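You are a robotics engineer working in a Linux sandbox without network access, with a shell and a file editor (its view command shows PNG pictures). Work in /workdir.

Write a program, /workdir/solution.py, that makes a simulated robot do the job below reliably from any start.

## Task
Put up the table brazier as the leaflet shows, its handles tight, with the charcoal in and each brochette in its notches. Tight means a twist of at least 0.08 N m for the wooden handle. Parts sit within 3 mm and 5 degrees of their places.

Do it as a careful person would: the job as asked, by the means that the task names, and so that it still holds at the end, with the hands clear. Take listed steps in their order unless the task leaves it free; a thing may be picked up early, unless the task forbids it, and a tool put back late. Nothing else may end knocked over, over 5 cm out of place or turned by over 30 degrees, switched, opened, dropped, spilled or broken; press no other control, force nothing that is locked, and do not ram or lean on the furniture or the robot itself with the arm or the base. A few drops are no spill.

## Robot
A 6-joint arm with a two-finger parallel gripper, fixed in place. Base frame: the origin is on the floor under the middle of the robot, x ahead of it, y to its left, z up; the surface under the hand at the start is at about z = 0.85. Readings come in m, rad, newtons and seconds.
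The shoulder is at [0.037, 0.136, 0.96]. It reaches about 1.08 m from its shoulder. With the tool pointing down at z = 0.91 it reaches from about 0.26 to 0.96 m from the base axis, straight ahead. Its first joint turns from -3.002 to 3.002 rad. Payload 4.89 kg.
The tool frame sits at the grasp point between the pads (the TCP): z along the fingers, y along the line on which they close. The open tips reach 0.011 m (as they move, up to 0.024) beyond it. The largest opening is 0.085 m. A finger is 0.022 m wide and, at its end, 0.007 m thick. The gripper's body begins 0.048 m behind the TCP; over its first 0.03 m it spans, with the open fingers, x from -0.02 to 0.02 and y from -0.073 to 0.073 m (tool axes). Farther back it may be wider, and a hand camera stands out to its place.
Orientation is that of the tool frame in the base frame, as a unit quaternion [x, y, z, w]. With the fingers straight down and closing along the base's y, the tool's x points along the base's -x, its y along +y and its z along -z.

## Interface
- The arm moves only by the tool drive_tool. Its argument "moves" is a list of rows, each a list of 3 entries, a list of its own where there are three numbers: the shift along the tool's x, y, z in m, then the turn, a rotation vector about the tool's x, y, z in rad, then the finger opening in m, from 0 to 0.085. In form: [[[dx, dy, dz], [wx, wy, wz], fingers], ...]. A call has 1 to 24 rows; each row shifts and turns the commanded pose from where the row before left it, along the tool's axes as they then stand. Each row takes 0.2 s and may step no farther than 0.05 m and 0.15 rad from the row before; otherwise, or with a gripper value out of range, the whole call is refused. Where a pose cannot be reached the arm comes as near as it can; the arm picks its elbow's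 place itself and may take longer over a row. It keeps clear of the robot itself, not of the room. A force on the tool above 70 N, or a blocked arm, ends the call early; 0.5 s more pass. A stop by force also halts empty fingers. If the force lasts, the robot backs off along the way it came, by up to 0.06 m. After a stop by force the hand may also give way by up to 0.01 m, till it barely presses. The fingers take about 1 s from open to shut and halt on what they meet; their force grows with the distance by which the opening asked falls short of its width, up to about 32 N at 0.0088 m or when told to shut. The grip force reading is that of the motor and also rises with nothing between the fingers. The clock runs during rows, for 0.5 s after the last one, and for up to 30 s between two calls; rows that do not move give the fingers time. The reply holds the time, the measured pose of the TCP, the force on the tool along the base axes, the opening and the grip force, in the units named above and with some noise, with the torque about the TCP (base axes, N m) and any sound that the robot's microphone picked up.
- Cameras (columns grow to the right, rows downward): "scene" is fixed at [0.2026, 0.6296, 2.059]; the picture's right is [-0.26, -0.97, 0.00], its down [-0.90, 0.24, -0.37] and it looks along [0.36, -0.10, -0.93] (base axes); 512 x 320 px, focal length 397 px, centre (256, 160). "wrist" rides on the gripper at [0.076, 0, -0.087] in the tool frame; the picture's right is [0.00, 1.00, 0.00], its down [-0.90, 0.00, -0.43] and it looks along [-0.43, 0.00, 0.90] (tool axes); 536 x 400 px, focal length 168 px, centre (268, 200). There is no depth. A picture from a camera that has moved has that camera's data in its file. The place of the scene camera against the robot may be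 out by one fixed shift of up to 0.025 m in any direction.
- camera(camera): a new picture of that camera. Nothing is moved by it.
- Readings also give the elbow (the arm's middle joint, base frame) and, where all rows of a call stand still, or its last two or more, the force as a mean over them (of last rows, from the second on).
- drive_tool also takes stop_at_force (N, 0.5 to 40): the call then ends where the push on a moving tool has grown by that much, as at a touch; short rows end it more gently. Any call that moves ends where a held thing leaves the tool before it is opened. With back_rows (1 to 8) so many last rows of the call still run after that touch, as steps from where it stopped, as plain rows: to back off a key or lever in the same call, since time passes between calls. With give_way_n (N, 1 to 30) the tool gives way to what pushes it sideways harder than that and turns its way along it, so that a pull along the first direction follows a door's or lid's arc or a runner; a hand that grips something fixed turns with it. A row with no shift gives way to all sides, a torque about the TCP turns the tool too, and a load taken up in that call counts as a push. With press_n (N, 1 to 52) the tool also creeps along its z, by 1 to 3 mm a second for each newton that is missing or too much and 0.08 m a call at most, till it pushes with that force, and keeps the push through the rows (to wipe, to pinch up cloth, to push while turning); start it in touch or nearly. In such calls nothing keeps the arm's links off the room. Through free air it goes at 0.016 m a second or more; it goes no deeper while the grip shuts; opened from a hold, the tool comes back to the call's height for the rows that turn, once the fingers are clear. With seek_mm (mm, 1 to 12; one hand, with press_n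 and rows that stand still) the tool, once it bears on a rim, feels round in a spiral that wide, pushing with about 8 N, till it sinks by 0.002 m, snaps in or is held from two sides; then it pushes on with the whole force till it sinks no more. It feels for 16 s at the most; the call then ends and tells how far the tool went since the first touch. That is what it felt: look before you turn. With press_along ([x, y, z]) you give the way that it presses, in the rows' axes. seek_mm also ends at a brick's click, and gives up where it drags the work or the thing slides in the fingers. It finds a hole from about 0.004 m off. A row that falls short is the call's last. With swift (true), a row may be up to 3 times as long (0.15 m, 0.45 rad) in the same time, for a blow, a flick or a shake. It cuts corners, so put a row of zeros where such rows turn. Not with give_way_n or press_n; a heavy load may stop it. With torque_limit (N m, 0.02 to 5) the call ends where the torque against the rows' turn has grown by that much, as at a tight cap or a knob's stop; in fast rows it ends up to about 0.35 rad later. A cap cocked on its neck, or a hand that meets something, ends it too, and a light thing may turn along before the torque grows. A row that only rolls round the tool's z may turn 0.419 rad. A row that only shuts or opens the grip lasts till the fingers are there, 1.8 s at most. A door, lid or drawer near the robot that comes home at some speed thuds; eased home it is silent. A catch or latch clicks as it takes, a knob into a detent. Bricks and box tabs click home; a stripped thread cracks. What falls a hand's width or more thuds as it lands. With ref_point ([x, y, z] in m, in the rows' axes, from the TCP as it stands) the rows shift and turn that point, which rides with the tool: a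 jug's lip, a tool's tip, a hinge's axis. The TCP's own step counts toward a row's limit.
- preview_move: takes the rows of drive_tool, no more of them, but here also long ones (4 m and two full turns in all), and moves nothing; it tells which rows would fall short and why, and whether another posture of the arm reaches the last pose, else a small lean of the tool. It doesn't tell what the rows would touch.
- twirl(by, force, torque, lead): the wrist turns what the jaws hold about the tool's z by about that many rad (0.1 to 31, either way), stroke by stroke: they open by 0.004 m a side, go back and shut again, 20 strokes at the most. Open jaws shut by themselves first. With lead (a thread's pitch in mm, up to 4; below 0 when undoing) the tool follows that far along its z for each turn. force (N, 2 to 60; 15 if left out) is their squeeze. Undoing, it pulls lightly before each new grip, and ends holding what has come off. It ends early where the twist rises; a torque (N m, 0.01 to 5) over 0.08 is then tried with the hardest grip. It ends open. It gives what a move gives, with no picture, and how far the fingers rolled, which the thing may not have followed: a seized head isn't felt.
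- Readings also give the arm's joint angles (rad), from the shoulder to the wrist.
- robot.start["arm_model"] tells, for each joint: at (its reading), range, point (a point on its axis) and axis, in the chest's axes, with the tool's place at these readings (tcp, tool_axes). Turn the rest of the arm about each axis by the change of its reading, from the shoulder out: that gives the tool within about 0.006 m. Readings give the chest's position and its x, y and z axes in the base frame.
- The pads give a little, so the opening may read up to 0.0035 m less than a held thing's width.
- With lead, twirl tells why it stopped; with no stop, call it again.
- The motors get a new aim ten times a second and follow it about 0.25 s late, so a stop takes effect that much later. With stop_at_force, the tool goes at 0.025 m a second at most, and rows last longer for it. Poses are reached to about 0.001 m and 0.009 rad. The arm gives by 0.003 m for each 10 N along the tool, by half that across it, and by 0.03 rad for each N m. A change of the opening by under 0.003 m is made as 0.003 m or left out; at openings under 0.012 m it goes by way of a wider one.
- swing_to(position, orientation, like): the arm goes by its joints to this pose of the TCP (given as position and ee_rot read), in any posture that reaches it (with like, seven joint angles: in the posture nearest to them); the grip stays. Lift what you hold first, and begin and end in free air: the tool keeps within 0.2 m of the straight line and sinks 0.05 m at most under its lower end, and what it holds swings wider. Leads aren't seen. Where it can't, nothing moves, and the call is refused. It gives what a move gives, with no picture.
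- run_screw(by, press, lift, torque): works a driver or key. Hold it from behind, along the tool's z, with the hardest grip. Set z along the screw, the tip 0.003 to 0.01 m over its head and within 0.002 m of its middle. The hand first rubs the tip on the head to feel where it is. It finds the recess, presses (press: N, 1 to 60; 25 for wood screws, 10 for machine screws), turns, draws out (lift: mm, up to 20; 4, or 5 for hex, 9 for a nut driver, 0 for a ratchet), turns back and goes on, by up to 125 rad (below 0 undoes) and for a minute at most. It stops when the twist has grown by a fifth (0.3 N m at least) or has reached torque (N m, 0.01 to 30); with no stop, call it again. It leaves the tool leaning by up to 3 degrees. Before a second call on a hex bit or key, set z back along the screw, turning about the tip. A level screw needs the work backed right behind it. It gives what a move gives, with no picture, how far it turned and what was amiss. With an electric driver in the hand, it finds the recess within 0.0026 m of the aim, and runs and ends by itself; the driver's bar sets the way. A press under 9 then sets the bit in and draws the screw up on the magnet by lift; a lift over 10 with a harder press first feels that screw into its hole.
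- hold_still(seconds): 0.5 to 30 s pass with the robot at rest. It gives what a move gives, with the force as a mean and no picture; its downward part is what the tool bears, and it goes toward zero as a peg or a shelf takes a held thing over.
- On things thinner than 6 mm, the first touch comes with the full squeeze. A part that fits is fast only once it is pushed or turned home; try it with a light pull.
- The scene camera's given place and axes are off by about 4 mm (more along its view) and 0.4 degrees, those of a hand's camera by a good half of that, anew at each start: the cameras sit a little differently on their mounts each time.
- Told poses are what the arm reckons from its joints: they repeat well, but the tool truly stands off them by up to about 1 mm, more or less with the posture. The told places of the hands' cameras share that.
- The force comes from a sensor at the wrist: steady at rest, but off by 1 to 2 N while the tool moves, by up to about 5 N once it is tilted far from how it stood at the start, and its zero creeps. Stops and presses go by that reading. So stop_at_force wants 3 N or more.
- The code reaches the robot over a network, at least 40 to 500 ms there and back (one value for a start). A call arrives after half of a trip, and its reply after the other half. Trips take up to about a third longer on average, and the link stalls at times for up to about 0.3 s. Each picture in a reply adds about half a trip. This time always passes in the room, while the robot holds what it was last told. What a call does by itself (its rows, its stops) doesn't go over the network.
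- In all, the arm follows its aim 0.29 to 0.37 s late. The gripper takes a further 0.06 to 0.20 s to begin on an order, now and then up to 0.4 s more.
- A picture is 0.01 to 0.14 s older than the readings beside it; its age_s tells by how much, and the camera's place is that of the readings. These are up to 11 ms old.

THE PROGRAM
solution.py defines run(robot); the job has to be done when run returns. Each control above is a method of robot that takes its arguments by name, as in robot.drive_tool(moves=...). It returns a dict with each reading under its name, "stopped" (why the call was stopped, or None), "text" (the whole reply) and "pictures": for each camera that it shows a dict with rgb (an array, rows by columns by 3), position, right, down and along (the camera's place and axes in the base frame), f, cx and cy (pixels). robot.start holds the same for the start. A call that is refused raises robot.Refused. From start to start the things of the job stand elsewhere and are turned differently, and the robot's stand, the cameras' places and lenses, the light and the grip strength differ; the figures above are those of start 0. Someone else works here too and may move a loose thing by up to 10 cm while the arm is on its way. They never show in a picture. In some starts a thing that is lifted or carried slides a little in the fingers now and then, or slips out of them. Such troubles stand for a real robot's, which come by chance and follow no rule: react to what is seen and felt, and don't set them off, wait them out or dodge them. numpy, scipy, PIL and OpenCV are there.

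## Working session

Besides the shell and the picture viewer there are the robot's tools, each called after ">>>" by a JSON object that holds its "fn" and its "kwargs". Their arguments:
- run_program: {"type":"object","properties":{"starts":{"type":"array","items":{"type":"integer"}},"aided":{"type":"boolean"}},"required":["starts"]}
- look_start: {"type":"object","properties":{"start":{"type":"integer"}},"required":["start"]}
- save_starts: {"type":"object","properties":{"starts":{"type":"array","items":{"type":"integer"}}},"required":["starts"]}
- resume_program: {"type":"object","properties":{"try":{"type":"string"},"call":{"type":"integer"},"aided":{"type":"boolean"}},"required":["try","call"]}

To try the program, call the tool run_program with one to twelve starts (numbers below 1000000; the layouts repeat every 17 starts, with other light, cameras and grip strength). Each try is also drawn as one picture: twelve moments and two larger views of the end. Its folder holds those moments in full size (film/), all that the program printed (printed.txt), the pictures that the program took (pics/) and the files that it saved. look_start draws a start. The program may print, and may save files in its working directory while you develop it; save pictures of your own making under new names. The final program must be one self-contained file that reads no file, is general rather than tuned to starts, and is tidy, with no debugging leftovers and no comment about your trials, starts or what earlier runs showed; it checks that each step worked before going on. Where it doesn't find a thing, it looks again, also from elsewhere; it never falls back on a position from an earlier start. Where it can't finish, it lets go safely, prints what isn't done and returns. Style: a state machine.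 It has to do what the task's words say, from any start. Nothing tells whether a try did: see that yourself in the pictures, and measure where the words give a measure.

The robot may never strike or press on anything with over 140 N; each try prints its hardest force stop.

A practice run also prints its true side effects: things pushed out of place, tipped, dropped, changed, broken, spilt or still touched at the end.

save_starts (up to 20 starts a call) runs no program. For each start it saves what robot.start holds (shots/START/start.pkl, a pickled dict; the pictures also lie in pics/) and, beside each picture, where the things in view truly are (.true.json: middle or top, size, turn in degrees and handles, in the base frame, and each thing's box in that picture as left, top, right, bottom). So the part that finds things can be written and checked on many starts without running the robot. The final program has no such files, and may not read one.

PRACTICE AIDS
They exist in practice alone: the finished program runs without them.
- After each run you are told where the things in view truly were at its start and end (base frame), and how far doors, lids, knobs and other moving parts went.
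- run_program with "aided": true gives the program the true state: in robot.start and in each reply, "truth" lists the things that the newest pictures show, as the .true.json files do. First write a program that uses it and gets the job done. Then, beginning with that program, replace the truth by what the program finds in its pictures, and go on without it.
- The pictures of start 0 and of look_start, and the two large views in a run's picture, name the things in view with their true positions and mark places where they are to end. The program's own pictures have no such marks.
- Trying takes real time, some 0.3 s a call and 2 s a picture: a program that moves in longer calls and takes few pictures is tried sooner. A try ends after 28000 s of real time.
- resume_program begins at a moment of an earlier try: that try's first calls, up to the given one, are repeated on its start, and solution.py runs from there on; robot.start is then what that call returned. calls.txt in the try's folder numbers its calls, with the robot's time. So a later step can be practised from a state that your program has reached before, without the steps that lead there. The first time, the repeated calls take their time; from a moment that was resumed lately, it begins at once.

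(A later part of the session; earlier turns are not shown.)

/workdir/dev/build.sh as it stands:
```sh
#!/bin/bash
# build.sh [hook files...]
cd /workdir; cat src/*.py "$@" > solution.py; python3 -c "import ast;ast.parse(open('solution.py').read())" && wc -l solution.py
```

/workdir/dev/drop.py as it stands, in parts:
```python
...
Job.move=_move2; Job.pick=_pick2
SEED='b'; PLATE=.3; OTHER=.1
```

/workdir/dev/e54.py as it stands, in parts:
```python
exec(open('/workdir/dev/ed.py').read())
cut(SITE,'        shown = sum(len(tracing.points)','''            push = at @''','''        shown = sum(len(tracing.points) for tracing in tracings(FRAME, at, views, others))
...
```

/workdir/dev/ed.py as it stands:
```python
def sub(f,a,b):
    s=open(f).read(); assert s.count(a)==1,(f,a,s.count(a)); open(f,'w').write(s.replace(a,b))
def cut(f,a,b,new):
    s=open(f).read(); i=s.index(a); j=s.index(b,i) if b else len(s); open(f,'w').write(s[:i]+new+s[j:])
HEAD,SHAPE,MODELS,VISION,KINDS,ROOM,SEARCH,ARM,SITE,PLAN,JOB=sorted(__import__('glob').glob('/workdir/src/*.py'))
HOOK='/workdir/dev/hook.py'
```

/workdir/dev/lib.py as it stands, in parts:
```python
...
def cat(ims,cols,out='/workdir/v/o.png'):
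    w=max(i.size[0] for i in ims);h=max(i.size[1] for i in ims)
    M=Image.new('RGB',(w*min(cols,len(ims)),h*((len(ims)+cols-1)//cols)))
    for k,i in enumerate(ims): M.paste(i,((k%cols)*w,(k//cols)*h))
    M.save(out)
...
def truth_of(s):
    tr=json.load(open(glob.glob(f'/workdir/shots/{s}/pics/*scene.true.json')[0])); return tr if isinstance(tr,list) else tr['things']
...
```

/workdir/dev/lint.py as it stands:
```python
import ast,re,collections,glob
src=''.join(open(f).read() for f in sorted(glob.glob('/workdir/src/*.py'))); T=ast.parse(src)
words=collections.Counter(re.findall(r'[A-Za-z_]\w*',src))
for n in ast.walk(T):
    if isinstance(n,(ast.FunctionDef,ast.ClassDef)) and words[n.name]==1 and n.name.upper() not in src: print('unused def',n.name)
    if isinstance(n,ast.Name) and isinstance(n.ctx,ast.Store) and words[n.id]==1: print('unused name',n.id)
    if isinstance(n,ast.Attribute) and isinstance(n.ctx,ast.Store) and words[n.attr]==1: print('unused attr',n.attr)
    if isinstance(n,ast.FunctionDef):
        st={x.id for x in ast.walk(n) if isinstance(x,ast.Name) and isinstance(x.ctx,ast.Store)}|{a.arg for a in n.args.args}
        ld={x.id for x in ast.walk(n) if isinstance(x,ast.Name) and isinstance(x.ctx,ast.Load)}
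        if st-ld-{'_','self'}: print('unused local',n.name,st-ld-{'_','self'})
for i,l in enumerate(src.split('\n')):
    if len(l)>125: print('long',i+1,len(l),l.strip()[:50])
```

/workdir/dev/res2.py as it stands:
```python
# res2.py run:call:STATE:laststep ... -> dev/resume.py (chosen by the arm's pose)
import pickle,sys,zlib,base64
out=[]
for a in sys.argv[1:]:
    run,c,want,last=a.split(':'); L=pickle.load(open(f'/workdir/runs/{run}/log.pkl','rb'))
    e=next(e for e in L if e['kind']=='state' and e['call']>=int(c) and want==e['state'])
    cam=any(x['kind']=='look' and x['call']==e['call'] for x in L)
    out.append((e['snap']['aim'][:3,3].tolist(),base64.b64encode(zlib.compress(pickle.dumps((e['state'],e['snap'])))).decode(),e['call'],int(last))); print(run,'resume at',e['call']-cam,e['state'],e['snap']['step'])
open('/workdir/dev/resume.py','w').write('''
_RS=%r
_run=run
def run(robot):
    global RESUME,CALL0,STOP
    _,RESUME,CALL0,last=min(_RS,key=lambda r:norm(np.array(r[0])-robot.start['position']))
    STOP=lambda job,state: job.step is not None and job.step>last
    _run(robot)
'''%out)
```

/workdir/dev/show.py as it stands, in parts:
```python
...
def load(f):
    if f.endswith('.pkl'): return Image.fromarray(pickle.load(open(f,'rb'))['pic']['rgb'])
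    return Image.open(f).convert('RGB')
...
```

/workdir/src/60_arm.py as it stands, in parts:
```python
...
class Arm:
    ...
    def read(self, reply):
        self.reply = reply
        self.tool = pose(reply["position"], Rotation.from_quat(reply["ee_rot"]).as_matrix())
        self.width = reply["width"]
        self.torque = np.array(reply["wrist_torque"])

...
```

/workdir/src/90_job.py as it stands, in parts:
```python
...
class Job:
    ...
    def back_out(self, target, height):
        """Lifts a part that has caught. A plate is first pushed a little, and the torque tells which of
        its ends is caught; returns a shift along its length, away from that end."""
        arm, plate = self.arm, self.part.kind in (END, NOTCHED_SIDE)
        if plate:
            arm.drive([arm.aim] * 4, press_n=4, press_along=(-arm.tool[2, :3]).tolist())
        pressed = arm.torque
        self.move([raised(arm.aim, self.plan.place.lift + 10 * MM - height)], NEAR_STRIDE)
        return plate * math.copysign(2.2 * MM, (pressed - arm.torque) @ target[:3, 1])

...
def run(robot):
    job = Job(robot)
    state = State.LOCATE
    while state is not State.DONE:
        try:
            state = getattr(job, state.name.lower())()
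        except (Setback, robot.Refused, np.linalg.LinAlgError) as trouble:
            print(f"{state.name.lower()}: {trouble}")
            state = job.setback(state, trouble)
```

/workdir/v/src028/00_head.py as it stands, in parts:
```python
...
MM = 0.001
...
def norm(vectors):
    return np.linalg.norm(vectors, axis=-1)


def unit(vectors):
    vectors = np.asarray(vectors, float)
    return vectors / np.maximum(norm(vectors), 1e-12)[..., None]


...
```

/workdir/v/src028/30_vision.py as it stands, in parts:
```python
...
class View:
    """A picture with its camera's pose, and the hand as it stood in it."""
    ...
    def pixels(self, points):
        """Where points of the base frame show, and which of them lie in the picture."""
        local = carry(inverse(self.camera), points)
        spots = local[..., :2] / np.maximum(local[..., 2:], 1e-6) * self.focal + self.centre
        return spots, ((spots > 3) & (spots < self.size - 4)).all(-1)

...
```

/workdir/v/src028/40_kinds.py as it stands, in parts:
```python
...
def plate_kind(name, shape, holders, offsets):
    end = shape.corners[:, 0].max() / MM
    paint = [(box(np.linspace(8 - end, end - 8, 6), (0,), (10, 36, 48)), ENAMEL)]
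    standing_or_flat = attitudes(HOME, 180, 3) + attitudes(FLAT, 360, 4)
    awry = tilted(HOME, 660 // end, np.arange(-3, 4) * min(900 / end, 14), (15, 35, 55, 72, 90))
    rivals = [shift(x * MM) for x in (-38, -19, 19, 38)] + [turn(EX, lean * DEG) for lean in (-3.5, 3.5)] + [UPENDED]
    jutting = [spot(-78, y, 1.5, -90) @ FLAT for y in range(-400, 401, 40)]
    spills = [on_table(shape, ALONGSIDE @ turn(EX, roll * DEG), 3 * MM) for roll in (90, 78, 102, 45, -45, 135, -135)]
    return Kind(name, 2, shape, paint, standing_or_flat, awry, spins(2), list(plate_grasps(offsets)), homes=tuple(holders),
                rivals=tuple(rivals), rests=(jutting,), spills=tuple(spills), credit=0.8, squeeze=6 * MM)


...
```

```bash
cd /workdir; cat > /tmp/e.py <<'EOF'
exec(open('/workdir/dev/ed.py').read())
sub(JOB,"press_n=4, press_along","press_n=3, press_along")
sub(KINDS,"credit=0.8, squeeze=6 * MM)","credit=0.8, squeeze=6 * MM, snag=16 * MM)")
EOF
python3 /tmp/e.py; python3 dev/lint.py
for r in runs/028_start* runs/026_start*; do echo -n "${r:5} "; grep -E "twirl" $r/verbose.txt | awk '{printf "%s/%s ", $2,$3}'; awk '/step 1[23] handle/{h=1} /step 14/{h=0} h&&/check/{printf "%s ", $0}' $r/verbose.txt | sed 's/check [0-9]*//g; s/true None None//g; s/true[^t]*//; s/  */ /g'; echo; done | cut -c1-150
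```

```text
unused def run
028_start34 18.047/8 18.553/9  [-0.2 -0. 0. ] 0.0 [-0.4 0.2 0.1] 0.0 
028_start35 18.134/8 18.658/8  [-0.2 0.1 -0. ] 0.0 [-0.2 0.1 0.1] 0.0 
028_start37 18.326/8 18.797/8  [-0.2 -0.1 0.1] 0.0 [-0.5 0.2 0.2] 0.0 
028_start39 18.343/8 18.692/8  [-0.3 0.1 -0.1] 0.0 [-0.1 -0. 0.2] 0.0 
028_start40 18.326/8 18.57/9  [-0.1 0.1 0.1] 0.0 [0. 0. 0.1] 0.0 
028_start41 18.309/8 18.57/9  [-0.2 -0.1 0. ] 0.0 [ 0. -0.1 0.1] 0.0 
028_start43 
028_start44 18.361/8 18.832/8  [-0.1 0.2 -0. ] 0.0 [-0.5 0.4 0. ] 0.0 
028_start46 18.291/8 18.64/8  [-0.2 0.1 0.1] 0.0 [ 0.2 -0.2 0.9] 1.0 
028_start48 18.256/8 18.535/9  [-0.2 -0.1 0.1] 0.0 [-0. 0.1 0.2] 0.0 
028_start49 
028_start50 18.274/8 18.727/8  [-0.1 -0.2 0.1] 0.0 [-0.2 -0. 0.1] 0.0 
026_start17 18.012/8 18.745/8  [-0.2 0.1 0. ] 0.0 [-0.2 0.1 0.1] 0.0 
026_start18 18.082/8 18.71/8  [-0.3 -0. 0. ] 0.0 [-0.3 0.1 0. ] 0.0 
026_start19 18.082/8 18.605/8  [ 0.2 -0.1 0. ] 0.0 [-0.1 0.4 0.2] 0.0 [0.5 0.1 0.5] 0.1 grate [ 0.7 -0.4] te [ 0.5 -0.2] true [-0.5 0. -0.5] 0 
026_start20 18.239/8 18.675/8  [-0.1 -0. 0.1] 0.0 [-0.4 0.1 0. ] 0.0 
026_start21 18.85/7 0.14/2 18.64/8  [ 0.1 -0.3 0.1] 0.0 [-0.1 0. 0.2] 0.0 
026_start23 
026_start24 18.326/8 18.675/8  [-0.1 -0. 0. ] 0.0 [-0.1 0.2 0.2] 0.0 
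026_start25 18.151/8 18.71/8  [-0.2 0.1 0. ] 0.0 [-0. 0.2 0.2] 0.0 
026_start27 18.343/8 18.692/8  [-0.2 0. 0.1] 0.0 [0.1 0.1 0.8] 1.2 
026_start28 18.274/8 18.623/8  [-0.2 -0.2 0. ] 0.0 [-0. 0.1 0.2] 0.0 [ 0. -0.8 0.1] 0.1 grate [ 0.4 -0.3] 
026_start30 18.239/9 18.605/9  [ 0. -0.1 0.1] 0.0 [-0.4 0.3 0.1] 0.0 
026_start32 18.117/8 18.57/8  [-0.2 -0. -0.1] 0.0 [-0.1 0.4 0.1] 0.0 
```

View /workdir/runs/028_start48/film.png

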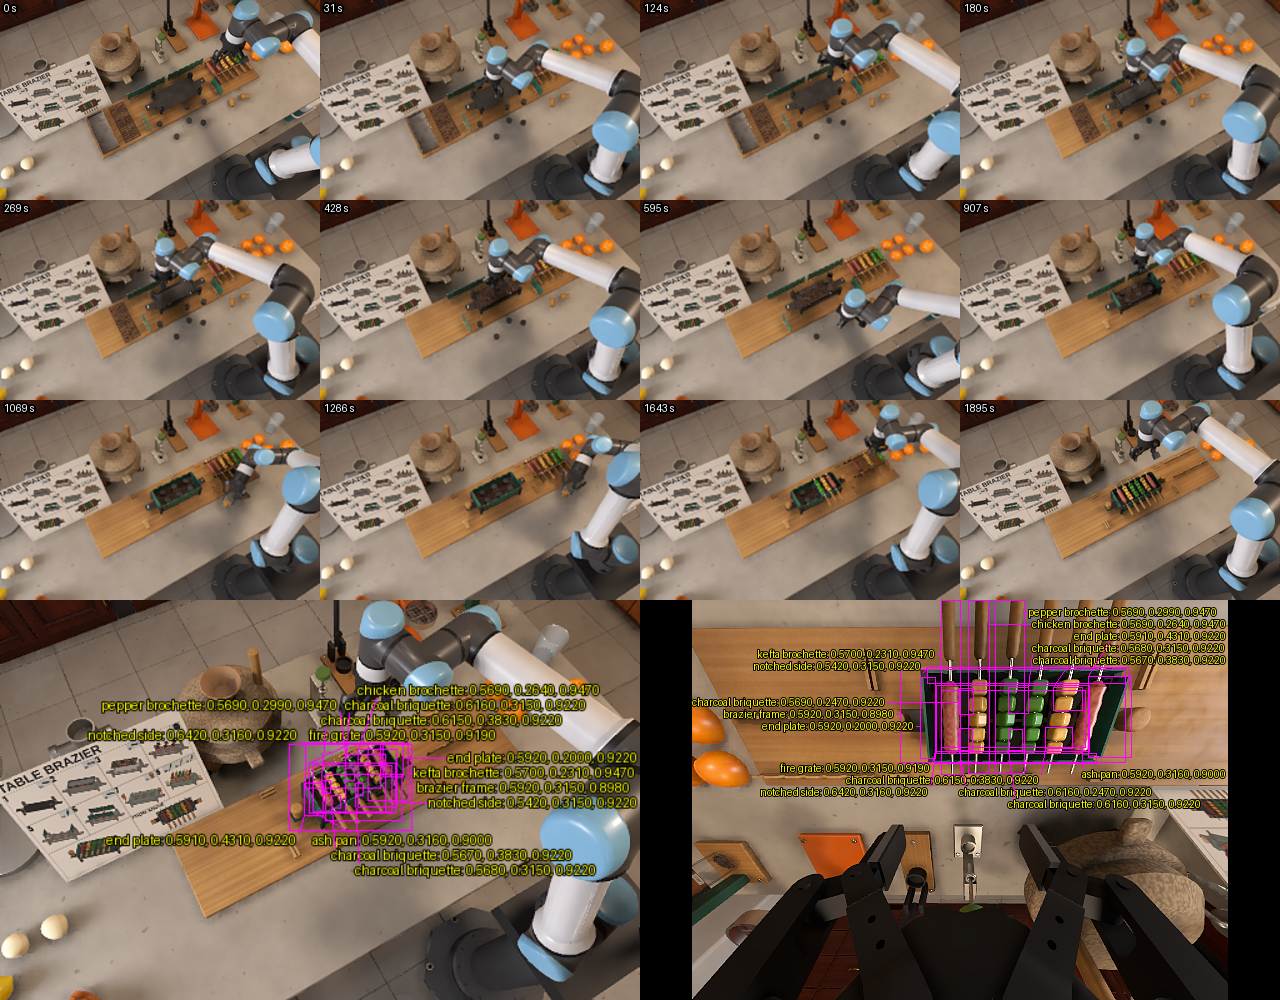

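View /workdir/start0/pics/000_scene.png

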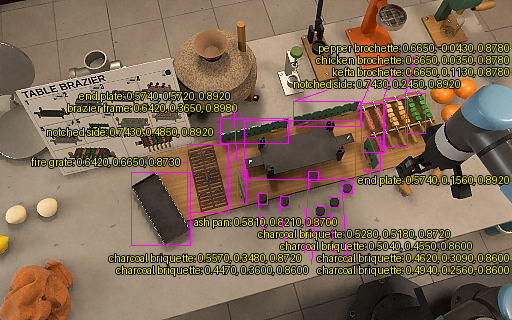

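```bash
cd /workdir; ls start0/pics pics; python3 -c "
from PIL import Image
for f in ['v/s0_leaf.png']: print(f,Image.open(f).size)"; ls runs/00[1-8]*/pics 2>/dev/null | head -40; cat start0/pics/000_scene.json | head -c 600
```

```text
pics:

start0/pics:
000_scene.json
000_scene.png
000_wrist.json
000_wrist.png
v/s0_leaf.png (1330, 980)
runs/002_start1/pics:
000_scene.json
000_scene.png
000_wrist.json
000_wrist.png

runs/003_start0/pics:
000_scene.json
000_scene.png
000_wrist.json
000_wrist.png
002_wrist.json
002_wrist.png
004_wrist.json
004_wrist.png
007_wrist.json
007_wrist.png
009_wrist.json
009_wrist.png
012_wrist.json
012_wrist.png
014_wrist.json
014_wrist.png
017_wrist.json
017_wrist.png
019_wrist.json
019_wrist.png
021_wrist.json
021_wrist.png
023_wrist.json
023_wrist.png
026_wrist.json
026_wrist.png
028_wrist.json
028_wrist.png

runs/004_start14/pics:
000_scene.json
000_scene.png
000_wrist.json
{"position": [0.2026, 0.6296, 2.059], "right": [-0.2578, -0.9662, 0.0], "down": [-0.8966, 0.2392, -0.3728], "along": [0.3602, -0.0961, -0.9279], "f": 396.9, "cx": 256.0, "cy": 160.0, "age_s": 0.053}
```

```bash
cd /workdir; cat > /tmp/t.py <<'EOF'
exec(open('/workdir/dev/lib.py').read())
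c=[]
for f in glob.glob('/workdir/runs/00[3-8]_start*/pics/*wrist.json'):
    j=json.load(open(f)); s=int(f.split('start')[1].split('/')[0]); fr=next(t for t in truth_of(s) if t['name']=='brazier frame')['centre']
    P=np.array([fr[0]+.124+.2*.147,fr[1]+.42,.85+.2*.265]); d=P-j['position']
    if unit(d)@j['along']>.7: c.append((norm(d),f,s,fr))
c.sort(); print([(round(x[0],2),x[1][14:]) for x in c[:6]])
ims=[]
for _,f,s,fr in c[:2]:
    j=json.load(open(f)); j['rgb']=np.asarray(Image.open(f[:-4]+'png').convert('RGB')); v=View(j)
    ys=np.linspace(.52,.32,700); ts=np.linspace(.42,0,450)
    P=np.array([[(fr[0]+.124+t*.147,fr[1]+y,.85+t*.265) for y in ys] for t in ts]).reshape(-1,3)
    uv=v.pixels(P)[0].reshape(450,700,2).astype('f4'); ims.append(Image.fromarray(cv2.remap(j['rgb'],uv[...,0],uv[...,1],cv2.INTER_CUBIC)))
cat(ims,2)
EOF
python3 /tmp/t.py
```

```text
[(np.float64(0.21), '004_start14/pics/019_wrist.json'), (np.float64(0.24), '004_start14/pics/105_wrist.json'), (np.float64(0.24), '008_start14/pics/030_wrist.json'), (np.float64(0.24), '008_start6/pics/029_wrist.json'), (np.float64(0.24), '004_start14/pics/098_wrist.json'), (np.float64(0.25), '004_start14/pics/109_wrist.json')]
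```

View /workdir/v/o.png

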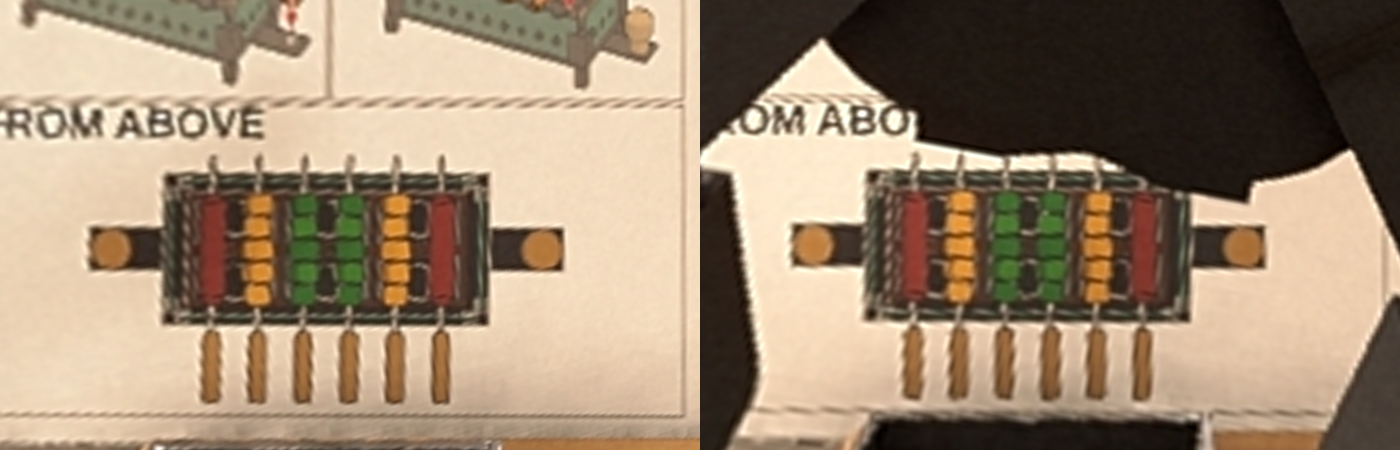

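```bash
cd /workdir; cat > /tmp/e.py <<'EOF'
exec(open('/workdir/dev/ed.py').read())
sub(JOB,"except (Setback, robot.Refused, np.linalg.LinAlgError) as trouble:","except (Setback, robot.Refused, ValueError, IndexError) as trouble:")
sub('/workdir/dev/drop.py',"SEED='b'; PLATE=.3; OTHER=.1","SEED='c'; PLATE=.3; OTHER=.13")
EOF
python3 /tmp/e.py; dev/build.sh dev/hook.py dev/drop.py; rm -rf v/src031; cp -r src v/src031
```

```text
2156 solution.py
```

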